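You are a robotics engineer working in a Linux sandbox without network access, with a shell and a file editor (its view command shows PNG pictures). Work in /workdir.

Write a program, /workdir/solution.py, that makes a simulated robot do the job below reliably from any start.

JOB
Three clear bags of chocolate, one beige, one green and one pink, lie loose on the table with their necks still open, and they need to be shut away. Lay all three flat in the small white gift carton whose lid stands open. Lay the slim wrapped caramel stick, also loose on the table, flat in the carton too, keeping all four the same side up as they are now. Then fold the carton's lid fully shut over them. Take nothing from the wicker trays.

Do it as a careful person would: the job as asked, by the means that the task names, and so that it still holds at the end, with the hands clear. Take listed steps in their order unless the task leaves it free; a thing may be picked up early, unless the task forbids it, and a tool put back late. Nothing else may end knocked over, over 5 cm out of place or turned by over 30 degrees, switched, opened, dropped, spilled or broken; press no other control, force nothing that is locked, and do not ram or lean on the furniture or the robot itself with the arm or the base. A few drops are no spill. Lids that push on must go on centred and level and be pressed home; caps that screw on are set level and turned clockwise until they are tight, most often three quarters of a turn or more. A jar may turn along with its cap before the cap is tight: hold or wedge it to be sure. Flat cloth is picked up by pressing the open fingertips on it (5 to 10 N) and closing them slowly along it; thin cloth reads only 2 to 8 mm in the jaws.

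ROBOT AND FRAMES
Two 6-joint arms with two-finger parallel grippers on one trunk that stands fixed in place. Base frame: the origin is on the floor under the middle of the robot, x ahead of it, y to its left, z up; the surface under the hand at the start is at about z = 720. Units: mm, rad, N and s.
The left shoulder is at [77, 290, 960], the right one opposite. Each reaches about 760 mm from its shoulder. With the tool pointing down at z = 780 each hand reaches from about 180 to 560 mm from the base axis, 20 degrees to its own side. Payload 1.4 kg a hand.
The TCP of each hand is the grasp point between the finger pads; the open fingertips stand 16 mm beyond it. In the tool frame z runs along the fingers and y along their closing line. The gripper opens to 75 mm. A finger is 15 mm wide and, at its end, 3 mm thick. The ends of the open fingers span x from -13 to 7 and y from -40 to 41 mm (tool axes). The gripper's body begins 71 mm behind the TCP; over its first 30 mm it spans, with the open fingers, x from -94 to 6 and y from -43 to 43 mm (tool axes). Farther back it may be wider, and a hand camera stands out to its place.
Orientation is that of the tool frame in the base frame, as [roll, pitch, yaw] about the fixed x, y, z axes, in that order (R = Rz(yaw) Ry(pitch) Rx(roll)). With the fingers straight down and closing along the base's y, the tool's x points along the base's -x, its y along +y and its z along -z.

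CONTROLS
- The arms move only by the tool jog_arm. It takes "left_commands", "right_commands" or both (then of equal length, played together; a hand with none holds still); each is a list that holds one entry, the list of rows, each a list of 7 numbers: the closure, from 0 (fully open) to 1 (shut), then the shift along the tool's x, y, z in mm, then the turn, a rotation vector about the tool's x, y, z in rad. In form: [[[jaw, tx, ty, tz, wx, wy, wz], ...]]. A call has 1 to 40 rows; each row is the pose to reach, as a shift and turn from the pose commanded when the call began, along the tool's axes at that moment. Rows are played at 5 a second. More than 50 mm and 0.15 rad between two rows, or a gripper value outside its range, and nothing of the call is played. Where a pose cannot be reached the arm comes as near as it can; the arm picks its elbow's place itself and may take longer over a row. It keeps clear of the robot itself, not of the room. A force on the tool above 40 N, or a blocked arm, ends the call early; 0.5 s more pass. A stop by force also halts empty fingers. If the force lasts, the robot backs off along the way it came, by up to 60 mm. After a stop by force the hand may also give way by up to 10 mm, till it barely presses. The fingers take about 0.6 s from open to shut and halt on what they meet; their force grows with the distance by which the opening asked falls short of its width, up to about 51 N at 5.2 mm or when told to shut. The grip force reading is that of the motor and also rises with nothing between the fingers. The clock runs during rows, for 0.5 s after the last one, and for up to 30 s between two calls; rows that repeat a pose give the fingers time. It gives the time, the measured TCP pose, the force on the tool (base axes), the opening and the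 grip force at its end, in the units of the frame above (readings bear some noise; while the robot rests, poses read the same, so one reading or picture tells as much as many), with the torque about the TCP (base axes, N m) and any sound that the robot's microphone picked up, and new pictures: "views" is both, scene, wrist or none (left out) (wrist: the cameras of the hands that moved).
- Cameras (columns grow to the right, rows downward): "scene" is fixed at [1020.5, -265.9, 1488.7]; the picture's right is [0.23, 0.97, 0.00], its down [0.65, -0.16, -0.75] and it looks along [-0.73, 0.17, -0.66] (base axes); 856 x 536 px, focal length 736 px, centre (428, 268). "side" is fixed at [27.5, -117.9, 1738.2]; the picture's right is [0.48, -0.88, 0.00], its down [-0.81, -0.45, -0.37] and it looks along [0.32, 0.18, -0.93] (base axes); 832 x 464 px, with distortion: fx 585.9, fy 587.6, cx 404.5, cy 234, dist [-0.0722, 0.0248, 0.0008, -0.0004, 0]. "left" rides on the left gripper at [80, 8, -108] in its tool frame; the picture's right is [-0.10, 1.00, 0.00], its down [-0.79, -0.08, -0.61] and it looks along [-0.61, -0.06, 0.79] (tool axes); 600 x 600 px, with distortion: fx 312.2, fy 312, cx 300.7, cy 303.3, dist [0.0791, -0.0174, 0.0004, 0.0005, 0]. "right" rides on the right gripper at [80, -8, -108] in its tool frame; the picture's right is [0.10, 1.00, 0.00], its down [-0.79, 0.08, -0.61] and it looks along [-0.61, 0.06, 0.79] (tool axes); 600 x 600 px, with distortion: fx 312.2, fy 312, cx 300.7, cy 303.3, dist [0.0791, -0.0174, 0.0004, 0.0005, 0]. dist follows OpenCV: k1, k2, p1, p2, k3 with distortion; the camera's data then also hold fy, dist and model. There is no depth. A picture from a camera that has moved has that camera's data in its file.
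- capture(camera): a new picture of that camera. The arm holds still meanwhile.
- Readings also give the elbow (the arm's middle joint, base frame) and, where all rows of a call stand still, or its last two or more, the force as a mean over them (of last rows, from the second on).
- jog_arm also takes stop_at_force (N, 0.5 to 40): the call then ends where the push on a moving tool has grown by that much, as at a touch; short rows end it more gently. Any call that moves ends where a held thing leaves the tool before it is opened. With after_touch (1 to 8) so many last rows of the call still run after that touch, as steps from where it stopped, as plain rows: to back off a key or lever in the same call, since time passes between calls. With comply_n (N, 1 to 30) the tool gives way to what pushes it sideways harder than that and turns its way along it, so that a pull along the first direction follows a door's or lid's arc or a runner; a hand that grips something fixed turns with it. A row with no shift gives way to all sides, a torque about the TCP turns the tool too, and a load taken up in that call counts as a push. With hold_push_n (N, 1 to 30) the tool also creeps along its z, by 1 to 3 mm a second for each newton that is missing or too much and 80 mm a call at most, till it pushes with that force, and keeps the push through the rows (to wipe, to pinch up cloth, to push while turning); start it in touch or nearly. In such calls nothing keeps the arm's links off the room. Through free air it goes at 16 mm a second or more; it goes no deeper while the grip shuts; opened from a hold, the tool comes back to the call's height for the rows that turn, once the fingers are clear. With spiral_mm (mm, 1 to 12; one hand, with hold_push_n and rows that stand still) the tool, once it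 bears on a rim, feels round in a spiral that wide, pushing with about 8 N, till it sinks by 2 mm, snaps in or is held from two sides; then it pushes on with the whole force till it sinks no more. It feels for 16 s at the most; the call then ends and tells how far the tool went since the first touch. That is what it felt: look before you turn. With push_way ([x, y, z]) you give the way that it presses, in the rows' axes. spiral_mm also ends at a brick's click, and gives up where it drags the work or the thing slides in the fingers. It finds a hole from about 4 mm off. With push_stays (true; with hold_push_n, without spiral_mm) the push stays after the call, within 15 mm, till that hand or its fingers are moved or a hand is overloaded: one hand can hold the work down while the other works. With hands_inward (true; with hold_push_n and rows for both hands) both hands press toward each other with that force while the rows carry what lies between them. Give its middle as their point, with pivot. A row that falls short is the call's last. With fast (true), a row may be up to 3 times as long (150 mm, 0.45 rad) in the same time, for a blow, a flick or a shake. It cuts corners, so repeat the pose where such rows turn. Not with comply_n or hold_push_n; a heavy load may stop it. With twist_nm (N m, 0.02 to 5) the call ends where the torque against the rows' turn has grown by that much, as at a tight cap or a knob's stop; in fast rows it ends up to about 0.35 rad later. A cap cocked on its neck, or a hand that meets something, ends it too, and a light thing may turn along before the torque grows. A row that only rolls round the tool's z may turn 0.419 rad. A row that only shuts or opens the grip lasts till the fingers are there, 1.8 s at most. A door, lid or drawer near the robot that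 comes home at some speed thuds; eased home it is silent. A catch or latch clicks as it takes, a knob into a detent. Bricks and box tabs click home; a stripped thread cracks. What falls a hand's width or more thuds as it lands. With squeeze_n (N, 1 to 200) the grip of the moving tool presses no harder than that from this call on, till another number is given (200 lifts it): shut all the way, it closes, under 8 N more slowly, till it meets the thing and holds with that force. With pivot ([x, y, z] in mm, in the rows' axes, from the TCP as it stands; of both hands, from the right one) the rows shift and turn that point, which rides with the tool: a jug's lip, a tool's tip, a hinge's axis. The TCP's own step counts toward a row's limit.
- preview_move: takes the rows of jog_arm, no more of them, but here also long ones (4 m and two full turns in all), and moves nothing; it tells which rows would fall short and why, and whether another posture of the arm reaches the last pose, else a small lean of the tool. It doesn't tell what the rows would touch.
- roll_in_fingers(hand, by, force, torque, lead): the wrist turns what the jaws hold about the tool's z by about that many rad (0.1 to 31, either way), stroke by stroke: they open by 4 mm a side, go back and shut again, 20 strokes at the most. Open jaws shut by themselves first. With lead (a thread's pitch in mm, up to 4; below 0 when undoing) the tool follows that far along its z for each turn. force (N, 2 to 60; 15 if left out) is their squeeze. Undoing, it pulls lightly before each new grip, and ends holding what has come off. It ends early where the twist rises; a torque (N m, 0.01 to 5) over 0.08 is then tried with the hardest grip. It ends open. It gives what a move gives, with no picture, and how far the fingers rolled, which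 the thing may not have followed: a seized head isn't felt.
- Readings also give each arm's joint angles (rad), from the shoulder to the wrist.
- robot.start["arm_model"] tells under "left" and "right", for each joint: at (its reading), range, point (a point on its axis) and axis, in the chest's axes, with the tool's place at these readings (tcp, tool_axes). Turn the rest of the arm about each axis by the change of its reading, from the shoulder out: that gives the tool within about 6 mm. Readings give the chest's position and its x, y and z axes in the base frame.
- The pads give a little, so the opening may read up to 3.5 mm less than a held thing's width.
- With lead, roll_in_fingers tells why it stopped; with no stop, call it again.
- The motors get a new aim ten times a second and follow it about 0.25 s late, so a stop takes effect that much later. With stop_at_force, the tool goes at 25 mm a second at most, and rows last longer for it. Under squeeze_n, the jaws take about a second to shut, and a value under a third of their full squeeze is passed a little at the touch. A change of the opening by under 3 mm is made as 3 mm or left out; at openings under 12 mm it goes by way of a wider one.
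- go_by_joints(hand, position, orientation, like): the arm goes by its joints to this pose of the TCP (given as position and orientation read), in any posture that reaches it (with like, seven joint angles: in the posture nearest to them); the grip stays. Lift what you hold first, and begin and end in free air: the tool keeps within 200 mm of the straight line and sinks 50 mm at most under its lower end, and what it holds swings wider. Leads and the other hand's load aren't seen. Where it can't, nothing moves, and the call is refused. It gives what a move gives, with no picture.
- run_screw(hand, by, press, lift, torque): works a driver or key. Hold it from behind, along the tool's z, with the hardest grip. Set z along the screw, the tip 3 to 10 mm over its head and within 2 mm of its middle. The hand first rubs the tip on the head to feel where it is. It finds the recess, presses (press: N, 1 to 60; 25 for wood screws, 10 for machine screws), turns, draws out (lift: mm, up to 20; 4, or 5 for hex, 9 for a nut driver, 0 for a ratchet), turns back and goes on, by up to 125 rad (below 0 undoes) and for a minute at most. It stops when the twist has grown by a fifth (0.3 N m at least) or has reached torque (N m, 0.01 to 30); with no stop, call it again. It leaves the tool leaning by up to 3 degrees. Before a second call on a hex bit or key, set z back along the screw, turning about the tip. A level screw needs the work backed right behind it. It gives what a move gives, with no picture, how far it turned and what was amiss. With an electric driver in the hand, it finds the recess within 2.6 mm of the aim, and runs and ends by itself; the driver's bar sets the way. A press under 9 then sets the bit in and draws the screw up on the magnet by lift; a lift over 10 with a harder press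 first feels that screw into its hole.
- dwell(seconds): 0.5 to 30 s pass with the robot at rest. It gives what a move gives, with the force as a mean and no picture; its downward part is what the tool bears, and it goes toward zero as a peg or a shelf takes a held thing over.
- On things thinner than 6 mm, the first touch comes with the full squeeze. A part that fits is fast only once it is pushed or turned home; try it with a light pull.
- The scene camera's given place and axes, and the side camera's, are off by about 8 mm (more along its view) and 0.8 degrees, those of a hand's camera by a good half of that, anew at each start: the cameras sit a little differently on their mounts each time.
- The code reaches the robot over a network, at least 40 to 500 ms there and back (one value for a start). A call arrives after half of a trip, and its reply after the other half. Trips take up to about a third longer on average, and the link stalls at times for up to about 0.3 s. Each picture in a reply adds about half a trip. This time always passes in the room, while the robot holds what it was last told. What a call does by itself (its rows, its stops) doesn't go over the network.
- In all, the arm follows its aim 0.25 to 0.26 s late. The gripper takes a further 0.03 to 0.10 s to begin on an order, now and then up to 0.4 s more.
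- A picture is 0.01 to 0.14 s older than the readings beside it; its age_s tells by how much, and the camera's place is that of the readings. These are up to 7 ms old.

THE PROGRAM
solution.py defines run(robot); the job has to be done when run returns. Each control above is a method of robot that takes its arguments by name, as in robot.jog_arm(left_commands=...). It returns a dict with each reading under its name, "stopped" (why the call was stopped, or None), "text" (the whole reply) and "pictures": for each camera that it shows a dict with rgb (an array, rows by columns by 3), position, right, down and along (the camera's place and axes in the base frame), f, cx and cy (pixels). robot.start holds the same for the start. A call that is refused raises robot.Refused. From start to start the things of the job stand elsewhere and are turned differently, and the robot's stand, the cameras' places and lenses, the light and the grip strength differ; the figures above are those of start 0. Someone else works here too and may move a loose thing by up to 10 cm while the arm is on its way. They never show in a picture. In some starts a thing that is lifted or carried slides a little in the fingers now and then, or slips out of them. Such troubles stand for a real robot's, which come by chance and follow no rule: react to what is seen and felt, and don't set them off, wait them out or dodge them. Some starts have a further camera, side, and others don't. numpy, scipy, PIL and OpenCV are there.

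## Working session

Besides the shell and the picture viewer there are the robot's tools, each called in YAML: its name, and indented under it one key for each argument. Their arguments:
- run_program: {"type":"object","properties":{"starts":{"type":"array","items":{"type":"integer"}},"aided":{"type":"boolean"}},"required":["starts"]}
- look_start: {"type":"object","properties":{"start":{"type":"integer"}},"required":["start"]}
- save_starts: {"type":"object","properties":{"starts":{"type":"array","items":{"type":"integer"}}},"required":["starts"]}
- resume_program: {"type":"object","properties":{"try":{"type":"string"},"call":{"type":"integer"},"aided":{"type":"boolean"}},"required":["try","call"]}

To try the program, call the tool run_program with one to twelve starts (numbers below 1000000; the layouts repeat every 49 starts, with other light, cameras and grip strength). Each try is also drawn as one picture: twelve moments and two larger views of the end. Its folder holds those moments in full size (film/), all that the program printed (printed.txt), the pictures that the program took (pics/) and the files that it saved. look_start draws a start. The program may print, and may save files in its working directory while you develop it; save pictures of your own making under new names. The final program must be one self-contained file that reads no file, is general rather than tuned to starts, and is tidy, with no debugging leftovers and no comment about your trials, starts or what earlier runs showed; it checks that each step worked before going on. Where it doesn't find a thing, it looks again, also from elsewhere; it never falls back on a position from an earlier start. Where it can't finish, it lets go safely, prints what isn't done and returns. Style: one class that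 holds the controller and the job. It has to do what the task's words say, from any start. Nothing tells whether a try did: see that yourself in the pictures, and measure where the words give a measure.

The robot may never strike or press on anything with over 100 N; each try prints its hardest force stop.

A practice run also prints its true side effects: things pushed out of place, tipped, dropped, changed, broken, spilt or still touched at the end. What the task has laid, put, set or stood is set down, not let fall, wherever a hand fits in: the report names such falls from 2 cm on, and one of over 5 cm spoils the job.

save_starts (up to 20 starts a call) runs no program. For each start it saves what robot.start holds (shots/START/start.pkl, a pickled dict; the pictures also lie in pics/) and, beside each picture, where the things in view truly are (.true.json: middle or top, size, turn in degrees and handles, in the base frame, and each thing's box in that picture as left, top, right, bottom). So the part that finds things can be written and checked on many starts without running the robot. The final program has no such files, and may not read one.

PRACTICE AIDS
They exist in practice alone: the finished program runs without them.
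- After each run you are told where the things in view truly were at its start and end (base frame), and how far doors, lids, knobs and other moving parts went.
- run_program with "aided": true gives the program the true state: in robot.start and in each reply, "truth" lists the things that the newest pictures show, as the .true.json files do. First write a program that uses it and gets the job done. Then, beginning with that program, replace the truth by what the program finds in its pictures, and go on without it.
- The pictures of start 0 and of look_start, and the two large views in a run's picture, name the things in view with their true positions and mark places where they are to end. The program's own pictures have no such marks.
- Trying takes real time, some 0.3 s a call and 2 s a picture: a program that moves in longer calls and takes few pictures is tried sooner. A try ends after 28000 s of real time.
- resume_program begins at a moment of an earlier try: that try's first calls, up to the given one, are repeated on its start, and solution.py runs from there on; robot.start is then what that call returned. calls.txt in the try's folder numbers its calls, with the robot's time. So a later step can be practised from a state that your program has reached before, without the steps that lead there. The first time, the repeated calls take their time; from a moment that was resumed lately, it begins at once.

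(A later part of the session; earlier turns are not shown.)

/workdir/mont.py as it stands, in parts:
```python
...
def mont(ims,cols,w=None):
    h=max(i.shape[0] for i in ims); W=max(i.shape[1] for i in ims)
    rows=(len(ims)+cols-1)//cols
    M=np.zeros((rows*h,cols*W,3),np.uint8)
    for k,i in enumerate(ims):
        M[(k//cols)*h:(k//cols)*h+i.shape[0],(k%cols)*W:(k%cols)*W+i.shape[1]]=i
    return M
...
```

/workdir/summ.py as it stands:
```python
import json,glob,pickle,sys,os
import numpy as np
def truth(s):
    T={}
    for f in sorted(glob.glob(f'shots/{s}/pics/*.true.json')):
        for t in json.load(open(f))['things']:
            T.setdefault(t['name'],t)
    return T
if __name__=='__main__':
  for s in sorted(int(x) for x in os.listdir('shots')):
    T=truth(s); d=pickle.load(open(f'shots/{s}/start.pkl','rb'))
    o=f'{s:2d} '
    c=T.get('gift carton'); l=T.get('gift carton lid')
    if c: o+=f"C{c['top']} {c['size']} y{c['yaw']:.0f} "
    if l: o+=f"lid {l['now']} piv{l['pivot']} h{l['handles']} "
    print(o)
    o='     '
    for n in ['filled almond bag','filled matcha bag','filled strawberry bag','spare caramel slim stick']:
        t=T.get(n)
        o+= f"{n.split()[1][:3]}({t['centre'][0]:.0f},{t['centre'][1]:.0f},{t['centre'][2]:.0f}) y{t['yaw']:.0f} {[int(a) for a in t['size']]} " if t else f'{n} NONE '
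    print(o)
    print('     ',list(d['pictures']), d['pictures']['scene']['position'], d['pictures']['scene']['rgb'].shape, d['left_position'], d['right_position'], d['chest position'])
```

```bash
cd /workdir && cat src/a_head.py src/d_see.py
```

```text
"""Lay three chocolate bags and a caramel stick in a gift carton and fold its lid shut.

The carton, whose shape is known, also serves to calibrate each arm and its camera. Every
packet is found again from close by before it is gripped, and is set down on a stack in the
middle of the carton. Poses are 4 x 4 matrices in the base frame; units are mm, rad and N.
"""
from itertools import product
from types import SimpleNamespace as Record

import cv2
import numpy as np
from numpy.linalg import inv, norm
from scipy.optimize import least_squares
from scipy.spatial.transform import Rotation

DEG = np.pi / 180
HANDS = {"left": 1, "right": -1}

# The table's height, the middle and half sizes of the area that is searched, and the places
# in it at which the hands' cameras are aimed in turn when a thing doesn't show.
TABLE = 720.0
AREA_MIDDLE, AREA = (480, 30), (360, 660)
SEARCH = [(330, 0), (330, -200), (330, 200), (560, 250), (560, -150), (560, 50), (330, 400)]

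# The carton's frame lies on the table under its middle, with x toward the hinge.
HALF_WIDTH, HALF_LENGTH, RIM, FLOOR = 55.3, 80.5, 38.6, 4.0
LID, FLAP, LID_OPEN = 111.0, 16.0, 121 * DEG

# A packet's frame lies under its middle, with x toward the neck. Film and sweet are half
# sizes; the sweet's middle lies at x = sweet_at. Closing jaws straighten it from up to SKEW.
BAG = Record(name="bag", film=(63, 23), sweet=(36.5, 16), sweet_at=-20, grip=43.5, thick=8.5)
STICK = Record(name="caramel stick", film=(57, 14), sweet=(32.5, 6), sweet_at=-13, grip=28.5, thick=7.0)
SKEW = 30 * DEG

# The arm: which readings are joints, their lag by friction, the links' masses (kg), the
# joints' usual give under load (rad per N m) and the usual error of their readings. At
# home, straight ahead and pointing down, the TCP lies about where it is read.
JOINTS = [0, 1, 3, 4, 5, 6]
LAG = np.array([3.7, 10.0, 5.7, 4.5, 5.5, 5.2]) * 1e-3
MASSES = np.array([0, 1.47, 0.98, 0.47, 0.4, 0.7])
SAG = np.array([0, 0.6, 0.4, 4.5, 6, 0]) * 1e-3
MISREAD = np.array([0.4, 0.3, 0.3, 2.5, 2.5, 2.5]) * DEG
HOME = np.array([0, 0.2, 1.66, 1.285, 1.571, 0])

# The hand in its tool frame: the widest opening, the point of touch, the open fingers' tips and a
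# finger's corners as the camera sees them, and balls (x, y, z, radius) that fill the hand.
JAW = 75.0
TIP = np.array([4.0, 0, 16])
SEEN_TIPS = np.array([[5.2, 39.5, 14.6], [5.2, -39.5, 14.6]])
FINGER_OUTLINE = np.array([[9, -1, 16], [9, 4, 16], [-13, -1, 10], [-38, -1, -25],
                           [-60, -1, -60], [7, 33, -58]])
FINGER_BALLS = np.array([[2, 2, 12, 4], [-7, 2, 11, 4], [0, 3, 0, 6], [-14, 3, -2, 6],
                         [-2, 4, -18, 8], [-25, 4, -18, 8], [-4, 5, -38, 11], [-42, 5, -38, 11],
                         [-8, 5, -60, 15], [-42, 5, -60, 15], [-70, 5, -64, 14]])
PALM_BALLS = np.array([[x, y, -82, 20] for x in (-14, -74) for y in (-27, 0, 27)]
                      + [[-44, 0, z, 36] for z in (-110, -140, -170)]
                      + [[80, 0, -113, 22], [50, 0, -122, 12], [20, 0, -128, 12]])
TIP_BALLS, ARM_BALLS = 12, 37

# The robot's base plate and mast, with the room that it keeps round them: middles and half sizes.
TRUNK = [((0, 0, 810), (176, 450, 56)), ((-60, 0, 1000), (90, 200, 1000))]

# How far the jaws part to let go, and how far a packet and, in all, the carton are slid to make room.
RELEASE, NUDGE, SHOVE = 10.0, 65.0, 38.0


    # ------------------------------------------------------------------ pictures

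    def look(self, name):
        """A new picture, with its camera and with soft maps of what its pixels show."""
        picture = self.robot.capture(camera=name)["pictures"][name]
        view = Record(name=name, hand=name in HANDS, ridges=None, packets=None,
                      f=np.array([picture["f"], picture.get("fy", picture["f"])]),
                      centre=np.array([picture["cx"], picture["cy"]]) - 0.5,
                      dist=picture.get("dist", np.zeros(5)), rgb=blur(picture["rgb"], 0.7))
        view.hidden = np.zeros(view.rgb.shape[:2], np.float32)
        if view.hand:
            arm = self.arms[name]
            view.joints, view.camera = self.joints(arm), self.tool_at(arm) @ arm.mount
            view.hidden[int(project(view, np.array([6, 0, -55]), arm.mount)[1]):] = 1
            for side in (1, -1):
                finger = (FINGER_OUTLINE + [0, self.opening(arm) / 2, 0]) * [1, side, 1]
                cover(view.hidden, project(view, finger, arm.mount))
        else:
            view.camera = self.nudges[name] @ self.camera_pose(picture)
        red, green, blue = np.moveaxis(np.log(view.rgb + 12), 2, 0)
        yellow, warm, light = (red + green) / 2 - blue, red - green, view.rgb.max(2)
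        wood = (yellow > 0.45) & (warm > 0) & (warm < 0.6 * yellow) & (light > 90)
        tone, warmth, view.light = ([float(np.median(m[wood])) for m in (yellow, warm, light)]
                                    if wood.sum() > 2000 else (0.85, 0.22, 200))
        view.pale = 1 - yellow / tone
        view.rosy = warm - warmth * yellow / tone
        lit = ramp(light / view.light, 0.3, 0.45)
        bleached = ramp(view.pale, 0.36, 0.54)
        tinted = np.maximum(ramp(view.pale, 0.93, 0.85), ramp(abs(view.rosy), 0.06, 0.12))
        view.wood = lit * (1 - bleached) * ramp(abs(view.rosy), 0.2, 0.12)
        view.film = lit * bleached * tinted
        view.white = lit * bleached * (1 - tinted)
        view.dark = np.float32(light < 0.22 * view.light)
        view.hidden = np.maximum(cv2.dilate(view.hidden, np.ones((5, 5))),
                                 cv2.erode(view.dark, np.ones((9, 9))))
        return view

    def tour(self, arm, postures, count):
        """Pictures from the first of the postures and then from others, as unlike as can be."""
        traits = np.c_[postures, (self.tool_at(arm, postures) @ arm.mount)[:, :3, 3] / 80]
        novelty = np.full(len(postures), np.inf)
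        for _ in postures[:count]:
            i = novelty.argmax()
            novelty = np.minimum(novelty, norm(traits - traits[i], axis=1))
            self.travel(arm, postures[i])
            yield self.look(arm.hand)

    @staticmethod
    def camera_pose(picture):
        return from_axes(picture["position"], [picture[axis] for axis in ("right", "down", "along")])

    @staticmethod
    def fingertips(arm, views):
        """Pixels of the open fingers' tips: the topmost patches that stay dark in all the views."""
        dark = ramp(np.max([view.rgb.max(2) / view.light for view in views], 0), 0.65, 0.4)
        tips = []
        for corner in np.round(project(views[0], SEEN_TIPS, arm.given_mount)).astype(int) - 35:
            patch = dark[corner[1]:, corner[0]:][:80, :70]
            rows = patch.sum(1, keepdims=True) + 1e-6
            patch = patch * np.clip((60 - rows.cumsum(0)) / rows + 1, 0, 1) + 1e-9
            tips.append(corner + (patch * np.indices(patch.shape)).sum((1, 2))[::-1] / patch.sum())
        return np.array(tips)

    # ------------------------------------------------------------------ seeing the carton

    @staticmethod
    def ridge_maps(view):
        """Soft maps of the picture's edges, one for each of eight directions."""
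        if view.ridges is None:
            shade = np.dstack([np.log(view.rgb.mean(2) + 12), 0.9 * view.pale])
            gx, gy = (cv2.Sobel(shade, -1, i, 1 - i, scale=1 / 8) for i in (1, 0))
            maps = []
            for angle in np.arange(8) * np.pi / 8:
                c, s = float(np.cos(angle)), float(np.sin(angle))
                across = norm(c * gx + s * gy, axis=2) - 1.5 * norm(c * gy - s * gx, axis=2)
                edge = ramp(across, 0.005, 0.06) * (1 - view.hidden)
                maps.append(np.pad(blur(edge, 3 if view.hand else 2), 1))
            view.ridges = np.array(maps, np.float16)
        return view.ridges

    def align_carton(self, view, frame, lids, reach, swing, plane=np.eye(4)):
        """The lid angle and the carton's frame, shifted in a plane, that best meet the picture's edges."""
        ridges = self.ridge_maps(view)
        offsets = np.stack(grid(span(reach, 3), span(reach, 3)), -1) @ plane[:3, :2].T
        likely, best = 1 - 0.04 * (norm(offsets, axis=1) / reach) ** 2, (-1, frame, lids[0])
        for yaw, lid in product(span(swing, 3 * DEG), lids):
            turned = frame @ spin("z", yaw)
            points, along = carton_edges((inv(turned) @ view.camera)[:3, 3], lid)
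            way = project(view, carry(turned, points + along)) - project(view, carry(turned, points))
            layer = np.round(np.arctan2(-way[:, 0], way[:, 1]) * 8 / np.pi).astype(int) % 8
            pixels = project(view, carry(turned, points) + offsets[:, None]) + 1.5
            column = np.clip(pixels[..., 0], 0, ridges.shape[2] - 1).astype(int)
            row = np.clip(pixels[..., 1], 0, ridges.shape[1] - 1).astype(int)
            score = ridges[layer, row, column].sum(1, float) / np.sqrt(len(points)) * likely
            if score.max() > best[0]:
                best = (score.max(), pose(offsets[score.argmax()]) @ turned, lid)
        return best[1:]

    @staticmethod
    def nearest_edges(view, points, ahead, width):
        """For model edge points: the picture's edge nearby, its normal, weight and visibility."""
        pixels = project(view, points)
        way = project(view, ahead) - pixels
        way /= norm(way, axis=1, keepdims=True) + 1e-9
        normal, steps = way[:, ::-1] * [1, -1], span(width + 1, 0.25)
        lines = pixels[:, None] + steps[:, None] * normal[:, None]
        colour = np.mean([sample(view.rgb, lines + i * way[:, None]) for i in range(-2, 3)], 0)
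        shade = colour @ [[1 / 3, 0.75], [1 / 3, 0.75], [1 / 3, -1.5]]
        slope = norm(shade[:, 4:] - shade[:, :-4], axis=2) / (colour.mean((1, 2))[:, None] + 20)
        clear = sample(view.hidden, lines[:, abs(steps) < 3], 1.0).max(1) < 0.01
        steps = steps[2:-2]
        peak = (slope * np.exp(-0.25 * (steps / width) ** 2)).argmax(1)
        weight = ramp(slope[np.arange(len(peak)), peak], 0.01, 0.05)
        weight *= clear & (abs(steps[peak]) < width)
        return pixels + steps[peak, None] * normal, normal, weight, clear

    def fit_carton(self, view, frame, lid, doubt=1.0, hinge=1e-4):
        """Refine the carton's frame and lid angle; doubt scales how far it may leave the table."""
        play = np.array([1e3, 1e3, doubt, 0.003 * doubt, 0.003 * doubt, 10, hinge])
        state = np.zeros(7)
        for width in (9, 6, 4, 3, 2) if view.hand else (5, 3, 2, 2):
            now, angle = frame @ pose(state[:3], state[3:6]), lid + state[6]
            points, along = carton_edges((inv(now) @ view.camera)[:3, 3], angle)
            target, normal, weight, clear = self.nearest_edges(
                view, carry(now, points), carry(now, points + along), width)
            swing = np.cross([0, 1, 0], points - [HALF_WIDTH, 0, RIM])
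            swing[points[:, 2] < RIM + 1e-3] = 0

            def misfit(x):
                placed = carry(frame @ pose(x[:3], x[3:6]), points + swing * (lid + x[6] - angle))
                across = ((project(view, placed) - target) * normal).sum(1)
                return np.r_[weight * np.arctan(across * 3 / width) * width / 3, x / play]

            found = least_squares(misfit, state, x_scale=[1, 1, 1] + [0.005] * 4, max_nfev=15)
            state = found.x
        met = (weight > 0.3) & (abs(found.fun[:-7]) < 0.75 * weight)
        return Record(frame=frame @ pose(state[:3], state[3:6]), lid=lid + state[6], met=met.sum(),
                      share=met.sum() / max(clear.sum(), 1),
                      spread=np.linalg.pinv(found.jac.T @ found.jac, hermitian=True)[:6, :6])

    @staticmethod
    def carton_guesses(view, lid):
        """Frames at which a view shows a pale patch of the carton's outline, best first."""
        x, y, yaw = grid(np.arange(200, 700, 14), np.arange(-350, 420, 14), np.arange(24) * 15 * DEG)
        frames, faces = on_table(x, y, yaw), carton_faces(lid)
        corners = np.array([faces[4], faces[4] + [0, 0, RIM - 2], faces[5]])
        points = np.vstack([*corners, *(corners + np.roll(corners, 1, 1)) / 2])
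        vote = blur((view.white + 0.5 * view.film - view.wood) * (1 - view.hidden), 3)

        def likeness(part):
            pixels = project(view, carry(part, points))
            middle = pixels.mean(1, keepdims=True)
            return sum(weight * sample(vote, middle + scale * (pixels - middle)).mean(1)
                       for scale, weight in ((0.4, 1), (0.85, 1), (1.25, -1)))

        score, guesses = np.concatenate([likeness(part) for part in np.array_split(frames, 8)]), []
        for _ in range(12):
            i = score.argmax()
            guesses.append(frames[i])
            score[(apart(frames, frames[i]) < 50) & (abs(wrap(yaw - yaw[i])) < 35 * DEG)] = -9
        return guesses

    def match_carton(self, views, frame, lids, reach=12, swing=3.5 * DEG):
        """Each view's fit of the carton near a frame; of several lid angles, the best is refined."""
        hinge = 2 * DEG if len(lids) > 1 else 1e-4
        return [self.fit_carton(view, *self.align_carton(view, frame, lids, reach, swing),
                                30 if view.hand and self.home is None else 3, hinge) for view in views]

    def search_carton(self, views):
        """The carton as the views show it, wherever it stands; None if they don't."""
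        lid, fits = self.carton.lid if self.carton else LID_OPEN, []
        for guesses in zip(*(self.carton_guesses(view, lid) for view in views)):
            for view, guess in zip(views, guesses):
                fits += self.match_carton([view], guess, [lid], 40, 21.5 * DEG)
                fits += self.match_carton([view], levelled(fits[-1].frame) @ spin("z", np.pi), [lid], 24)
            if any(fit.met > 100 and fit.share > 0.88 for fit in fits):
                break
        if self.carton and not self.best_fit(fits, 0.85):
            for near in (self.carton, self.best_fit(fits, 0) or self.carton):
                fits += self.match_carton(views, near.frame, np.arange(60, 151, 4) * DEG, 24, 9.5 * DEG)
        return self.best_fit(fits, 0.6)

    @staticmethod
    def best_fit(fits, share):
        """The best of the fits that meet at least this share of the edges in sight, or None."""
        return max((fit for fit in fits if fit.share > share and fit.met > 25),
                   key=lambda fit: fit.met * fit.share ** 2, default=None)

    def track_carton(self, views):
        """Bring the carton's place up to date; if it was moved, search with every camera."""
        fit = self.best_fit(self.match_carton(views, self.carton.frame, [self.carton.lid]), 0.7)
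        if not fit or apart(fit.frame, self.carton.frame) > 8:
            fit = self.find_carton([*self.nudges, *HANDS])
        self.carton = Record(frame=levelled(fit.frame), lid=fit.lid)

    def sight_carton(self, view, turns):
        """The carton as an uncalibrated hand's camera shows it, turned in one of these ways, or None."""
        fits = []
        for turn, depth in product(turns, span(30, 10)):
            guess = pose(depth * view.camera[:3, 2]) @ self.carton.frame @ spin("z", turn)
            aligned = self.align_carton(view, guess, [self.carton.lid], 66, 12.5 * DEG, view.camera)
            fits.append(self.fit_carton(view, *aligned, doubt=30))
        return self.best_fit(fits, 0.8)

    def register(self, view, reach):
        """Set a view's camera right by where it shows the carton. Gives the correction, or None."""
        fit = self.best_fit(self.match_carton([view], self.carton.frame, [self.carton.lid], reach), 0.7)
        if not fit:
            return None
        nudge = self.carton.frame @ inv(fit.frame)
        view.camera = nudge @ view.camera
        return nudge

    # ------------------------------------------------------------------ seeing the packets

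    def top_view(self, view, frame, half_x, half_y, step=1):
        """Pixels of a grid on a frame's plane (rows along x), and which of them are out of sight."""
        x, y = np.meshgrid(span(half_x, step), span(half_y, step), indexing="ij")
        points = carry(frame, np.dstack([x, y, 0 * x]))
        pixels, into = project(view, points), inv(self.carton.frame)
        free = unobstructed(carry(into, points[1::3, 1::3]), (into @ view.camera)[:3, 3], self.carton.lid)
        behind = cv2.dilate(cv2.resize(np.float32(~free), x.shape[::-1]), np.ones((5, 5)))
        hidden = np.maximum(view.hidden, cv2.dilate(view.dark, np.ones((5, 5))))
        return pixels, np.maximum(sample(hidden, pixels, 1.0), behind)

    def in_carton(self, frame):
        return (abs((inv(self.carton.frame) @ frame)[:2, 3]) < [HALF_WIDTH, HALF_LENGTH]).all()

    def spot_packets(self, view):
        """Everything on the table that a view shows to be a bag or a stick."""
        step = 3
        pixels, hidden = self.top_view(view, shift(*AREA_MIDDLE, TABLE + 4), *AREA, step)
        wood, film, white = (sample(m, pixels) * (1 - hidden)
                             for m in (view.wood, view.film, view.white))
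        other = 1 - wood - film - white - hidden
        within = film + 0.2 * white - wood - other
        around = wood + 0.5 * (white + hidden) - 0.5 * (other + film)
        x, y = np.meshgrid(span(81, step), span(81, step), indexing="ij")
        yaws, found = np.arange(20) * np.pi / 20, []
        for shape in (BAG, STICK):
            scores = []
            for yaw in yaws:
                beyond = np.maximum(abs(x * np.cos(yaw) + y * np.sin(yaw)) - shape.film[0],
                                    abs(y * np.cos(yaw) - x * np.sin(yaw)) - shape.film[1])
                core, ring = beyond < -1, (beyond > 3) & (beyond < 12)
                scores.append(cv2.filter2D(within, -1, core / core.sum())
                              + cv2.filter2D(around, -1, ring / ring.sum()))
            score, turn = np.max(scores, 0), np.argmax(scores, 0)
            for _ in range(6):
                i, j = np.unravel_index(score.argmax(), score.shape)
                if score[i, j] < 1.15:
                    break
                place = AREA_MIDDLE + (np.array([i, j]) - np.array(score.shape) // 2) * step
                packet = self.fit_packet(view, shape, on_table(*place, yaws[turn[i, j]]))
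                packet.score = packet.outline + packet.sweet + score[i, j] - 1
                found.append(packet)
                cv2.circle(score, (int(j), int(i)), 14, 0, -1)
        return found

    def fit_packet(self, view, shape, frame, reach=12, swing=9 * DEG, film=1.0, rosy=None):
        """Refine a packet's frame, within its plane, on the edges of its film and its sweet.

        With the sweet's colour given as rosy, that very packet is meant, and that way round.
        """
        half_x, half_y = (int(half) + reach + 10 for half in shape.film)
        window = np.s_[half_x - reach:half_x + reach + 1, half_y - reach:half_y + reach + 1]
        shade = np.dstack([np.log(view.rgb.mean(2) + 12), 1.5 * view.rosy, 0.7 * view.pale])
        eye = (inv(frame) @ view.camera)[:3, 3]

        def border(maps, middle, size):
            """Mean of four edge maps (-x, +x, -y, +y) along a rectangle's sides, for each shift."""
            total = 0
            for edge, (axis, sign) in zip(maps, product((0, 1), (-1, 1))):
                length = 2 * int(size[1 - axis] - 2) + 1
                line = cv2.blur(edge.astype(np.float32), (1, length) if axis else (length, 1))
                at = middle + sign * size[axis] * np.eye(2)[axis]
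                moved = cv2.warpAffine(line, np.array([[1, 0, -at[1]], [0, 1, -at[0]]]),
                                       line.shape[::-1])
                total = total + moved[window] * (0.3 if axis else 0.2)
            return total

        def slopes(image):
            return [cv2.Sobel(image, -1, i, 1 - i, scale=1 / 8) for i in (0, 1)]

        best = Record(total=-1)
        for yaw in span(swing, max(swing / 15, 1.5 * DEG)):
            turned = frame @ spin("z", yaw)
            pixels, hidden = self.top_view(view, turned @ shift(z=3), half_x, half_y)
            rise = slopes(sample(np.minimum(view.pale, 0.8), pixels))
            outline = border([np.tanh(np.maximum(sign * g, 0) / 0.09) * (1 - hidden)
                              for g in rise for sign in (1, -1)], 0, shape.film)
            pixels, hidden = self.top_view(view, turned @ shift(z=shape.thick - 1), half_x, half_y)
            gx, gy = (norm(g, axis=2) for g in slopes(sample(shade, pixels)))
            ends, sides = (np.tanh(np.maximum(a - b, 0) / 0.05) * (1 - hidden)
                           for a, b in ((gx, gy), (gy, gx)))
            alike = 0 * hidden if rosy is None else ramp(abs(sample(view.rosy, pixels) - rosy), 0.14, 0.05)
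            alike = cv2.blur(alike, (2 * int(shape.sweet[1]) + 1, 2 * int(shape.sweet[0]) + 1))
            for way in (1, -1) if rosy is None else (1,):
                # The sweet's outline takes in those of its sides that face the camera.
                top = np.outer([-1, 1], shape.sweet) + [way * shape.sweet_at, 0]
                corners = np.vstack([top, top + (eye[:2] - top) * (shape.thick - 3) / eye[2]])
                size = np.ptp(corners, axis=0) / 2
                sweet = border([ends, ends, sides, sides], corners.min(0) + size, size)
                colour = np.roll(alike, -way * shape.sweet_at, 0)[window]
                total = blur(film * outline + sweet + 0.6 * colour, 0.8)
                i, j = np.unravel_index(total.argmax(), total.shape)
                if total[i, j] > best.total:
                    at = turned @ shift(i - reach, j - reach) @ spin("z", (way < 0) * np.pi)
                    best = Record(frame=at, shape=shape, total=total[i, j],
                                  outline=outline[i, j], sweet=sweet[i, j], colour=colour[i, j])
        top = best.frame @ shift(shape.sweet_at, 0, shape.thick - 1)
        pixels = self.top_view(view, top, shape.sweet[0] - 3, shape.sweet[1] - 2)[0]
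        best.rosy = np.median(sample(view.rosy, pixels)) if rosy is None else rosy
        return best

    def best_packet(self, view, shape, frames, *search):
        """The best of the fits that begin at these frames."""
        fits = [self.fit_packet(view, shape, frame, *search) for frame in frames]
        return max(fits, key=lambda fit: fit.total)

    def fit_stray(self, view):
        """The best match for the stray packet near where it was left, at any height and slope."""
        points, along = carton_edges((inv(self.carton.frame) @ view.camera)[:3, 3], self.carton.lid)
        dashes = carry(self.carton.frame, np.stack([points - 4 * along, points + 4 * along], 1))
        cv2.polylines(view.hidden, np.int32(np.round(project(view, dashes))), False, 1, 7)
        shape, rosy = self.stray.shape, self.stray.rosy
        frames = shift(z=np.arange(0, 40, 12)) @ levelled(self.stray.frame)
        rough = self.best_packet(view, shape, frames, 90, 60 * DEG, 0.3, rosy).frame
        height, nod = grid(np.arange(0, 41, 4), np.arange(-2, 3) * 12 * DEG)
        frames = along_ray(view, rough, TABLE + height) @ spin("y", nod)
        return self.best_packet(view, shape, frames[height >= 45 * abs(nod)], 10, 5 * DEG, 0.3, rosy)

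    def note_packets(self, views):
        """Replace the list of loose packets by what the views show, the clearest first."""
        self.loose = []
        for view in views:
            view.packets = view.packets or self.spot_packets(view)
        for packet in sorted((p for view in views for p in view.packets), key=lambda p: -p.score):
            offsets = [abs((inv(other.frame) @ packet.frame)[:2, 3]) for other in self.loose]
            near = min(apart(packet.frame, pose(arm.points[0])) for arm in self.arms.values()) < 720
            if (packet.score > 1.25 and near and not self.in_carton(packet.frame)
                    and not any((offset < [85, 34]).all() for offset in offsets)):
                self.loose.append(packet)

    def map_clutter(self, views):
        """Map, in layers of 20 mm, the distance to space that other things may fill.

        That is where no view sees the table, save on the robot's side of the table's near edge.
        """
        x, y = np.meshgrid(span(AREA[0], 10), span(AREA[1], 10), indexing="ij")
        spots = np.dstack([x, y, 0 * x]) + [*AREA_MIDDLE, TABLE]
        points, bare, covered = spots + np.arange(14)[:, None, None, None] * [0, 0, 20], 0, 0
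        for view in views:
            wood = view.wood * (1 - view.hidden) * ramp(abs(view.rosy), 0.14, 0.09)
            wood = cv2.dilate(cv2.erode(blur(wood, 1.5), np.ones((9, 9))), np.ones((7, 7)))
            pixels = project(view, points)
            bare = bare + (sample(wood, pixels) > 0.8)
            covered = covered + (sample(wood + view.hidden, pixels[0], 1.0) < 0.5)
        table = bare[0] > 0.3 * covered
        known = [(p.frame, (*p.shape.film, 1)) for p in self.loose if p.score > 1.5]
        known.append((self.carton.frame @ shift(30), (HALF_WIDTH + 40, HALF_LENGTH + 10, 1)))
        other = ~table & (self.gap(spots[..., None, :], 25, known) > 0)
        height = 20.0 * (bare == 0).sum(0) * other
        height[(bare[:3] > 0).all(0) | (bare[1:4] > 0).all(0)] = 0
        corners = cv2.approxPolyDP(cv2.convexHull(np.float32(spots[table][:, :2])), 20, True)[:, 0]
        outward = (np.roll(corners, -1, 0) - corners)[:, ::-1] * [1, -1]
        edge = outward[:, 0].argmin()
        near = (spots[..., :2] - corners[edge]) @ outward[edge] > -45 * norm(outward[edge])
        layers = [other | near] + [(height > 20 * level) & ~near for level in range(1, 15)]
        self.clutter = 10 * np.array([distance_to(layer) for layer in layers])
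```

```bash
cd /workdir && cat runs/025_start44/printed.txt; ls runs/025_start44 runs/025_start44/pics | head -100; tail -60 runs/025_start44/calls.txt | cut -c1-150; cat dry.py rep.py build.sh ed.py
```

```text
Setback: the right arm was stopped: stopped in row 6 (right hand): the held thing left the tool; the commanded pose is now the measured one.
Setback: the bag is not where it was seen.
Setback: the bag is not where it was seen.
Setback: the bag is not where it was seen.
Setback: the bag is not where it was seen.
Setback: the bag is not where it was seen.
Setback: the bag is not where it was seen.
Setback: the bag is not where it was seen.
Not done: laying the second bag in, laying the third bag in, laying the caramel stick in, shutting the lid.
runs/025_start44:
calls.txt
film
film.png
pics
printed.txt
solution.py

runs/025_start44/pics:
000_left.json
000_left.png
000_right.json
000_right.png
000_scene.json
000_scene.png
000_side.json
000_side.png
007_scene.json
007_scene.png
008_side.json
008_side.png
011_left.json
011_left.png
015_left.json
015_left.png
018_left.json
018_left.png
021_left.json
021_left.png
024_left.json
024_left.png
029_right.json
029_right.png
032_right.json
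032_right.png
035_right.json
035_right.png
038_right.json
038_right.png
041_right.json
041_right.png
044_scene.json
044_scene.png
045_side.json
045_side.png
046_scene.json
046_scene.png
047_side.json
047_side.png
048_left.json
048_left.png
049_right.json
049_right.png
052_right.json
052_right.png
055_right.json
055_right.png
067_right.json
067_right.png
069_right.json
069_right.png
074_scene.json
074_scene.png
075_side.json
075_side.png
076_left.json
076_left.png
077_right.json
077_right.png
078_scene.json
078_scene.png
079_side.json
079_side.png
080_left.json
080_left.png
081_right.json
081_right.png
084_right.json
084_right.png
088_right.json
088_right.png
091_right.json
091_right.png
094_right.json
094_right.png
106_right.json
106_right.png
108_right.json
108_right.png
109_scene.json
109_scene.png
110_side.json
110_side.png
111_left.json
111_left.png
112_right.json
112_right.png
127_right.json
127_right.png
130_scene.json
95 248.7 s jog_arm
96 249.9 s jog_arm
97 251.1 s jog_arm
98 252.6 s jog_arm
99 253.4 s jog_arm
100 255.0 s jog_arm
101 257.0 s jog_arm
102 258.6 s jog_arm
103 260.5 s jog_arm
104 260.6 s capture
105 266.3 s jog_arm
106 266.4 s capture
107 266.6 s capture
108 266.8 s capture
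109 266.9 s capture
110 283.6 s jog_arm
111 283.7 s capture
112 291.2 s jog_arm
113 291.3 s capture
114 291.4 s capture
115 291.6 s capture
116 291.8 s capture
117 308.6 s jog_arm
118 308.6 s capture
119 316.1 s jog_arm
120 316.1 s capture
121 316.3 s capture
122 316.5 s capture
123 316.7 s capture
124 333.8 s jog_arm
125 333.9 s capture
126 341.4 s jog_arm
127 341.5 s capture
128 341.7 s capture
129 341.8 s capture
130 342.0 s capture
131 358.8 s jog_arm
132 358.9 s capture
133 366.3 s jog_arm
134 366.4 s capture
135 366.6 s capture
136 366.8 s capture
137 366.9 s capture
138 384.6 s jog_arm
139 384.7 s capture
140 392.2 s jog_arm
141 392.3 s capture
142 392.4 s capture
143 392.6 s capture
144 392.8 s capture
145 410.2 s jog_arm
146 410.2 s capture
147 417.7 s jog_arm
148 417.8 s capture
149 418.0 s capture
150 418.2 s capture
151 418.3 s capture
152 435.4 s jog_arm
153 435.5 s capture
154 442.9 s jog_arm
from rep import *
import rep,builtins
from summ import truth
N={'filled almond bag':BAG,'filled matcha bag':BAG,'filled strawberry bag':BAG,'spare caramel slim stick':STICK}
class Dry(CartonPacker):
    def follow(s,a,W,pace):
        q=np.zeros(7); q[JOINTS]=W[-1]; s.readings[a.hand+'_joint angles']=q
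    def lower(s,a,t,d=0,firm=1): s.follow(a,[s.joints_for(a,t)[0]],0); return 0
    def set_jaw(s,a,w): a.jaw=w; s.readings[a.hand+'_width']=w or (s.cur.shape.grip if s.cur else 0)
    def look(s,n): return None
    def refind(s,*a): pass
    def check_hold(s,*a): pass
    def see_lid(s,a): s.travel(a,s.viewpoints(a,place_of(s.carton.frame,[0,0,RIM]))[0])
    def survey(s): s.make_way(); return []
    def toll(s,a,w):
        c,l=super().toll(a,w); s.nt+=1; s.lack=l[c.argmin()]; return c,l
    def route(s,a,g):
        s.nt=0; r=super().route(a,g); s.o+=f' [{s.nt}:{s.lack:.0f}]' if s.nt>3 else ''
        if a.held:
            z=max(place_of(s.tool_at(a,np.linspace(p,q,8)),TIP)[:,2].max() for p,q in zip(r,r[1:]))-TABLE; s.o+=f' ^{z:.0f}' if z>100 else ''
        return r
    def plan_fold(s): r=super().plan_fold(); s.o+=f' F{r.cost:.1f}'; return r
    def shove_carton(s,w):
        p=s.plan_shove(w); s.o+=f' SHOVE{p.cost:.1f}'; r=super().shove_carton(w)
        if r: d=(p.tools[1]-p.tools[0])[:3,3]; s.carton.frame=pose(d/norm(d)*33)@s.carton.frame
        return r
    def plan_nudge(s,p): r=super().plan_nudge(p); r.p=p; s.o+=f' n{r.cost:.1f}'; return r
    def push(s,p,deep):
        super().push(p,deep); d=(p.tools[1]-p.tools[0])[:3,3]
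        if deep: p.p.frame=pose(d/norm(d)*NUDGE)@p.p.frame; s.o+=' NUDGE'
    def prepare(s):
        s.home=s.carton.frame
        s.make_way()
        for a in s.arms.values():
            c=s.viewpoints(a,place_of(s.carton.frame,[15,0,55])); s.travel(a,c[0]); s.park(a)
    def pick(s,p,b):
        s.cur=p; s.o+=f" |{b.cost:.1f}{b.arm.hand[0]}"+(f" p{np.arcsin(-b.hold[2,0])/DEG:.0f} s{wrap(np.arctan2(b.grip[1,1],b.grip[0,1])-np.pi/2,np.pi)/DEG:.0f}" if b.cost>2 else '')+('' if b.spot is None else ' RELAY'); super().pick(p,b)
    def part_with(s,a,f): super().part_with(a,f); s.last=s.stray; s.cur=None
    def set_aside(s,a,sp): super().set_aside(a,sp); s.loose.append(Record(frame=levelled(s.last.frame),shape=s.last.shape,score=2,rosy=0))
    def lay(s,a):
        h,level=a.held,s.stack_height(); tool=s.landing(a,None)
        s.travel(a,s.joints_for(a,shift(*20*tool[:2,0],RIM+28-level)@tool)[0]); s.set_down(a,s.landing(a,None),RIM+16-level)
        return Record(frame=shift(z=level)@levelled(s.stray.frame),shape=h.shape,sweet=1)
def setup(s,noise=0):
    d=pickle.load(open(f'shots/{s%100}/start.pkl','rb')); j=Dry(Record(start=d,Refused=KeyError,capture=lambda camera:d)); T=truth(s%100); g=T['gift carton']; gc=g.get('top',g.get('centre'))
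    j.carton=Record(frame=on_table(*gc[:2],g['yaw']*DEG),lid=LID_OPEN); j.o=f'{s:2d}'; j.cur=None
    j.loose=[Record(frame=on_table(*T[n]['centre'][:2],(T[n]['yaw']+90)*DEG),shape=N[n],score=2,rosy=0) for n in N]
    h=np.zeros((73,133)); h[:12]=1; h[:,:26]=120
    j.clutter=10*np.array([cv2.distanceTransform(np.uint8(h<=20*l),cv2.DIST_L2,5).clip(0,99)-cv2.distanceTransform(np.uint8(h>20*l),cv2.DIST_L2,5) for l in range(15)])
    if os.path.exists(f'/workdir/clut/{s%100}.pkl'): j.clutter=pickle.load(open(f'/workdir/clut/{s%100}.pkl','rb')); j.o+='*'
    if s>=100:
        for a in j.arms.values(): a.offset=np.random.default_rng(s).normal(0,1,6)*MISREAD; a.base+=(j.chain(a,HOME)[0]-j.tool_at(a,HOME))[:3,3]
    return j
def one(s):
    j=setup(s); t=time.time()
    def p(x): j.o+=' '+x
    rep.print=p; j.run(); return j.o.replace('The job is done.','ok')[:330]+f' {time.time()-t:.0f}s'
if __name__=='__main__':
    from multiprocessing import Pool
    for o in Pool(2).imap(one,[int(a) for a in sys.argv[1:]] or range(30)): print(o,flush=True)
import sys,pickle,glob,time,os
from mont import mont
exec(open('/workdir/prog.py').read())
np.set_printoptions(precision=2,suppress=True,linewidth=190)
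cv2.setNumThreads(1)
_C={}
def LOG(run):
    if run not in _C: _C[run]=pickle.load(open(glob.glob(f'/workdir/runs/*{run}')[-1]+'/log.pkl','rb'))
    return _C[run]
def get(run,i):
    e=LOG(run)['pics'][i]; j=CartonPacker.__new__(CartonPacker); vars(j).update(pickle.loads(e['state'])); j.clutter=LOG(run)['clutter']; j.random=np.random.default_rng(0); vars(j).setdefault('home',np.eye(4)); [vars(a).setdefault('base',np.zeros(3)) for a in j.arms.values()]
    p={**e['pic'],'rgb':cv2.imdecode(e['pic']['rgb'],1)[...,::-1]}; j.robot=Record(capture=lambda camera:{'pictures':{camera:p}})
    return j,j.look(e['name']),e
def draw(j,v,carton=None,packets=()):
    im=np.ascontiguousarray(v.rgb[...,::-1]).astype(np.uint8); c=carton or j.carton
    if c:
        pts,_=carton_edges((inv(c.frame)@v.camera)[:3,3],c.lid)
        for u in project(v,carry(c.frame,pts)): cv2.circle(im,tuple(np.round(u*8).astype(int).tolist()),10,(0,0,255),-1,shift=3)
    for p in packets:
        for m,h,z in((0,p.shape.film,4),(p.shape.sweet_at,p.shape.sweet,p.shape.thick-1)):
            cv2.polylines(im,[np.round(8*project(v,carry(p.frame,np.array([[m+a*h[0],b*h[1],z] for a,b in((1,1),(1,-1),(-1,-1),(-1,1))])))).astype(np.int32)],True,(255,0,0),1,shift=3)
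    return im
if __name__=='__main__':
    ims=[]
    for a in sys.argv[1:]:
        if '_' in a: run=a; continue
        j,v,e=get(run,int(a)); arm=j.arms.get(v.name)
        im=draw(j,v,None,j.loose+([Record(shape=arm.held.shape,frame=j.tool_at(arm)@arm.held.frame)] if arm and arm.held else []))
        im=im[:450] if v.hand else im; k=min(480/im.shape[1],360/im.shape[0]); im=cv2.resize(im,None,fx=k,fy=k,interpolation=cv2.INTER_AREA)
        cv2.putText(im,f"{a} {e['why']}",(4,16),0,.55,(255,0,0),2); ims.append(im)
    cv2.imwrite('/workdir/v/a.png',mont(ims,min(3,len(ims))))
#!/bin/sh
cd /workdir; cat src/a_head.py src/b_geo.py src/c_arm.py src/d_see.py src/e_plan.py src/f_job.py > prog.py
if [ "$1" = final ]; then cp prog.py solution.py; else cat prog.py src/dev.py > solution.py; fi
if [ "$1" = drop ]; then sed -i 's/^_DROP = \[\]/_DROP = list(np.random.default_rng().permutation([15, 40, 60, 85]))/' solution.py; fi
python3 -c "import ast;ast.parse(open('solution.py').read())"; wc -l prog.py
def ed(name,*pairs):
    p=f'/workdir/src/{name}.py'; s=open(p).read()
    for a,b in zip(pairs[::2],pairs[1::2]):
        if isinstance(a,tuple):
            i=s.index(a[0]); k=s.index(a[1],i) if a[1] else len(s); s=s[:i]+b+s[k:]
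        else:
            assert s.count(a)==1,(name,s.count(a),a); s=s.replace(a,b)
    open(p,'w').write(s)
```

```bash
cd /workdir && cat mont.py; ls runs/025_start44/pics/*_right.png | sed 's/.*pics.//' | tr '\n' ' '; python3 -c "
import cv2,glob
from mont import mont
d='runs/025_start44/pics/'
names=['084_right','088_right','091_right','094_right','106_right','108_right','109_scene','127_right','130_scene']
ims=[]
for n in names:
    im=cv2.imread(d+n+'.png')
    if 'right' in n: im=im[:450]
    k=min(480/im.shape[1],360/im.shape[0]); im=cv2.resize(im,None,fx=k,fy=k,interpolation=cv2.INTER_AREA)
    cv2.putText(im,n,(4,16),0,.55,(255,0,0),2); ims.append(im)
cv2.imwrite('v/a.png',mont(ims,3))
"
```

```text
import sys,pickle,cv2,numpy as np
def mont(ims,cols,w=None):
    h=max(i.shape[0] for i in ims); W=max(i.shape[1] for i in ims)
    rows=(len(ims)+cols-1)//cols
    M=np.zeros((rows*h,cols*W,3),np.uint8)
    for k,i in enumerate(ims):
        M[(k//cols)*h:(k//cols)*h+i.shape[0],(k%cols)*W:(k%cols)*W+i.shape[1]]=i
    return M
if __name__=='__main__':
    cam=sys.argv[1]; ss=[int(a) for a in sys.argv[3:]]
    ims=[]
    for s in ss:
        d=pickle.load(open(f'shots/{s}/start.pkl','rb'))
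        if cam not in d['pictures']: continue
        im=np.ascontiguousarray(d['pictures'][cam]['rgb'][...,::-1]); cv2.putText(im,str(s),(5,25),0,1,(0,0,255),2); ims.append(im)
    cv2.imwrite(sys.argv[2],mont(ims,2 if cam in('scene','side') else 3))
000_right.png 029_right.png 032_right.png 035_right.png 038_right.png 041_right.png 049_right.png 052_right.png 055_right.png 067_right.png 069_right.png 077_right.png 081_right.png 084_right.png 088_right.png 091_right.png 094_right.png 106_right.png 108_right.png 112_right.png 127_right.png 133_right.png 136_right.png 141_right.png 144_right.png 149_right.png 152_right.png 157_right.png 159_right.png 165_right.png 167_right.png 173_right.png 175_right.png 181_right.png 183_right.png 
```

View /workdir/v/a.png

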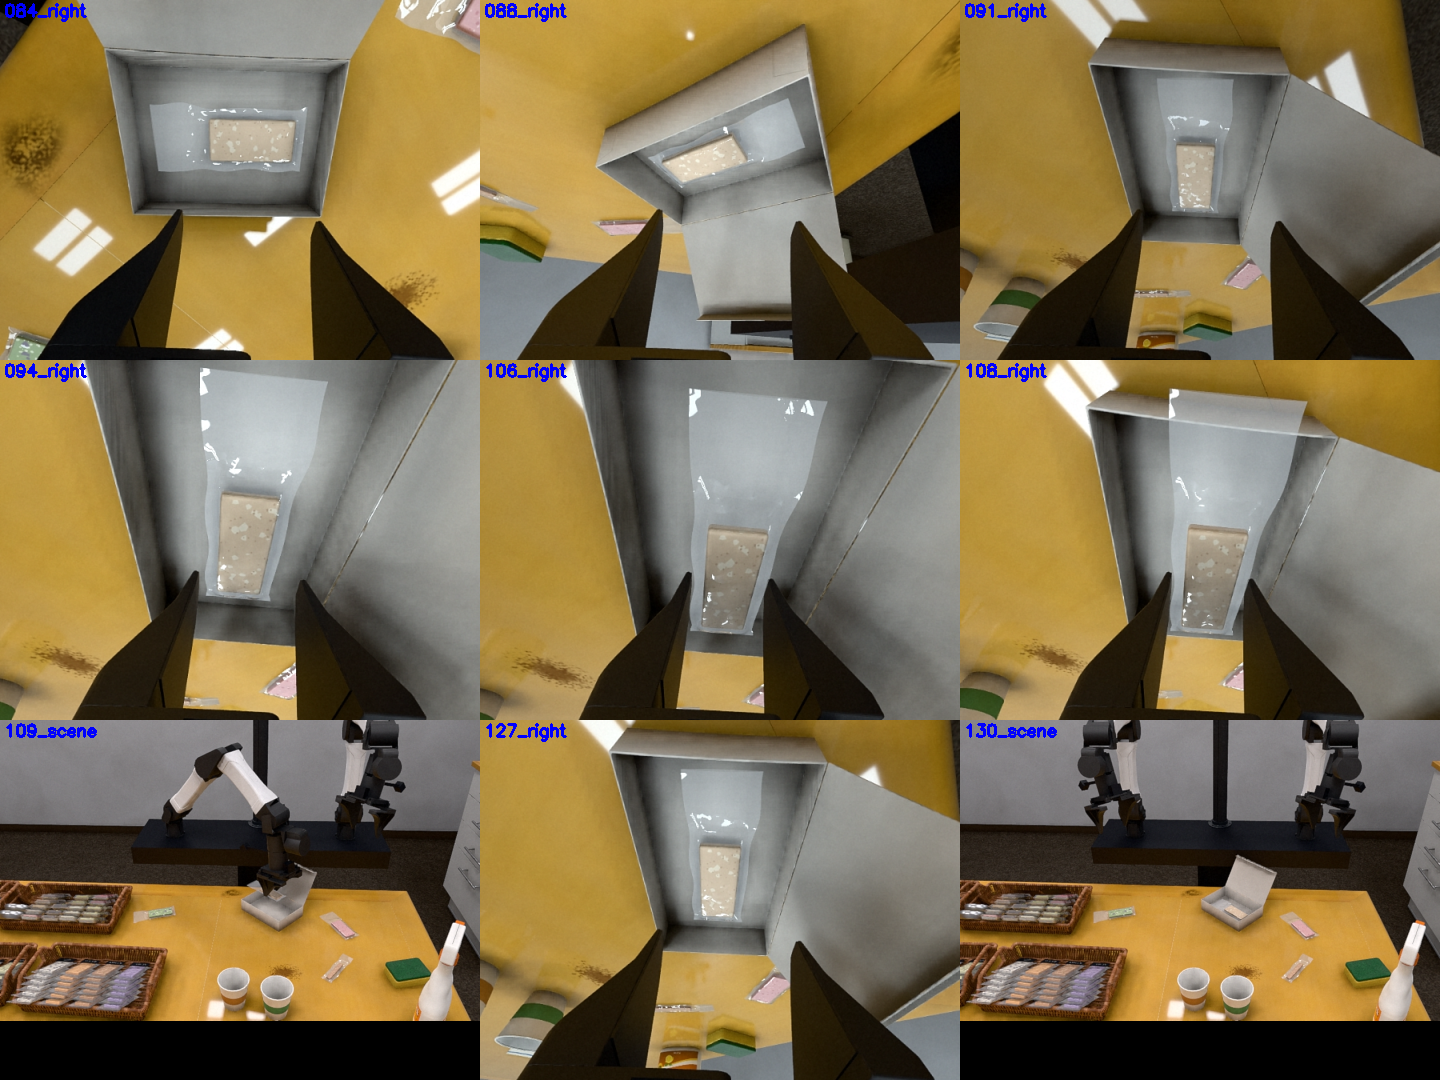

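```bash
cd /workdir && cat > pm.py <<'E'
import cv2,glob,sys
from mont import mont
d=glob.glob('/workdir/runs/*'+sys.argv[1])[-1]+'/pics/'
ims=[]
for n in sys.argv[2:]:
    f=glob.glob(d+n+'*.png')[0]; im=cv2.imread(f)
    if 'right' in f or 'left' in f: im=im[:450]
    k=min(480/im.shape[1],360/im.shape[0]); im=cv2.resize(im,None,fx=k,fy=k,interpolation=cv2.INTER_AREA)
    cv2.putText(im,n,(4,16),0,.55,(255,0,0),2); ims.append(im)
cv2.imwrite('/workdir/v/a.png',mont(ims,min(3,len(ims))))
E
python3 pm.py 025_start44 133 136 144
```

```text
(no output)
```

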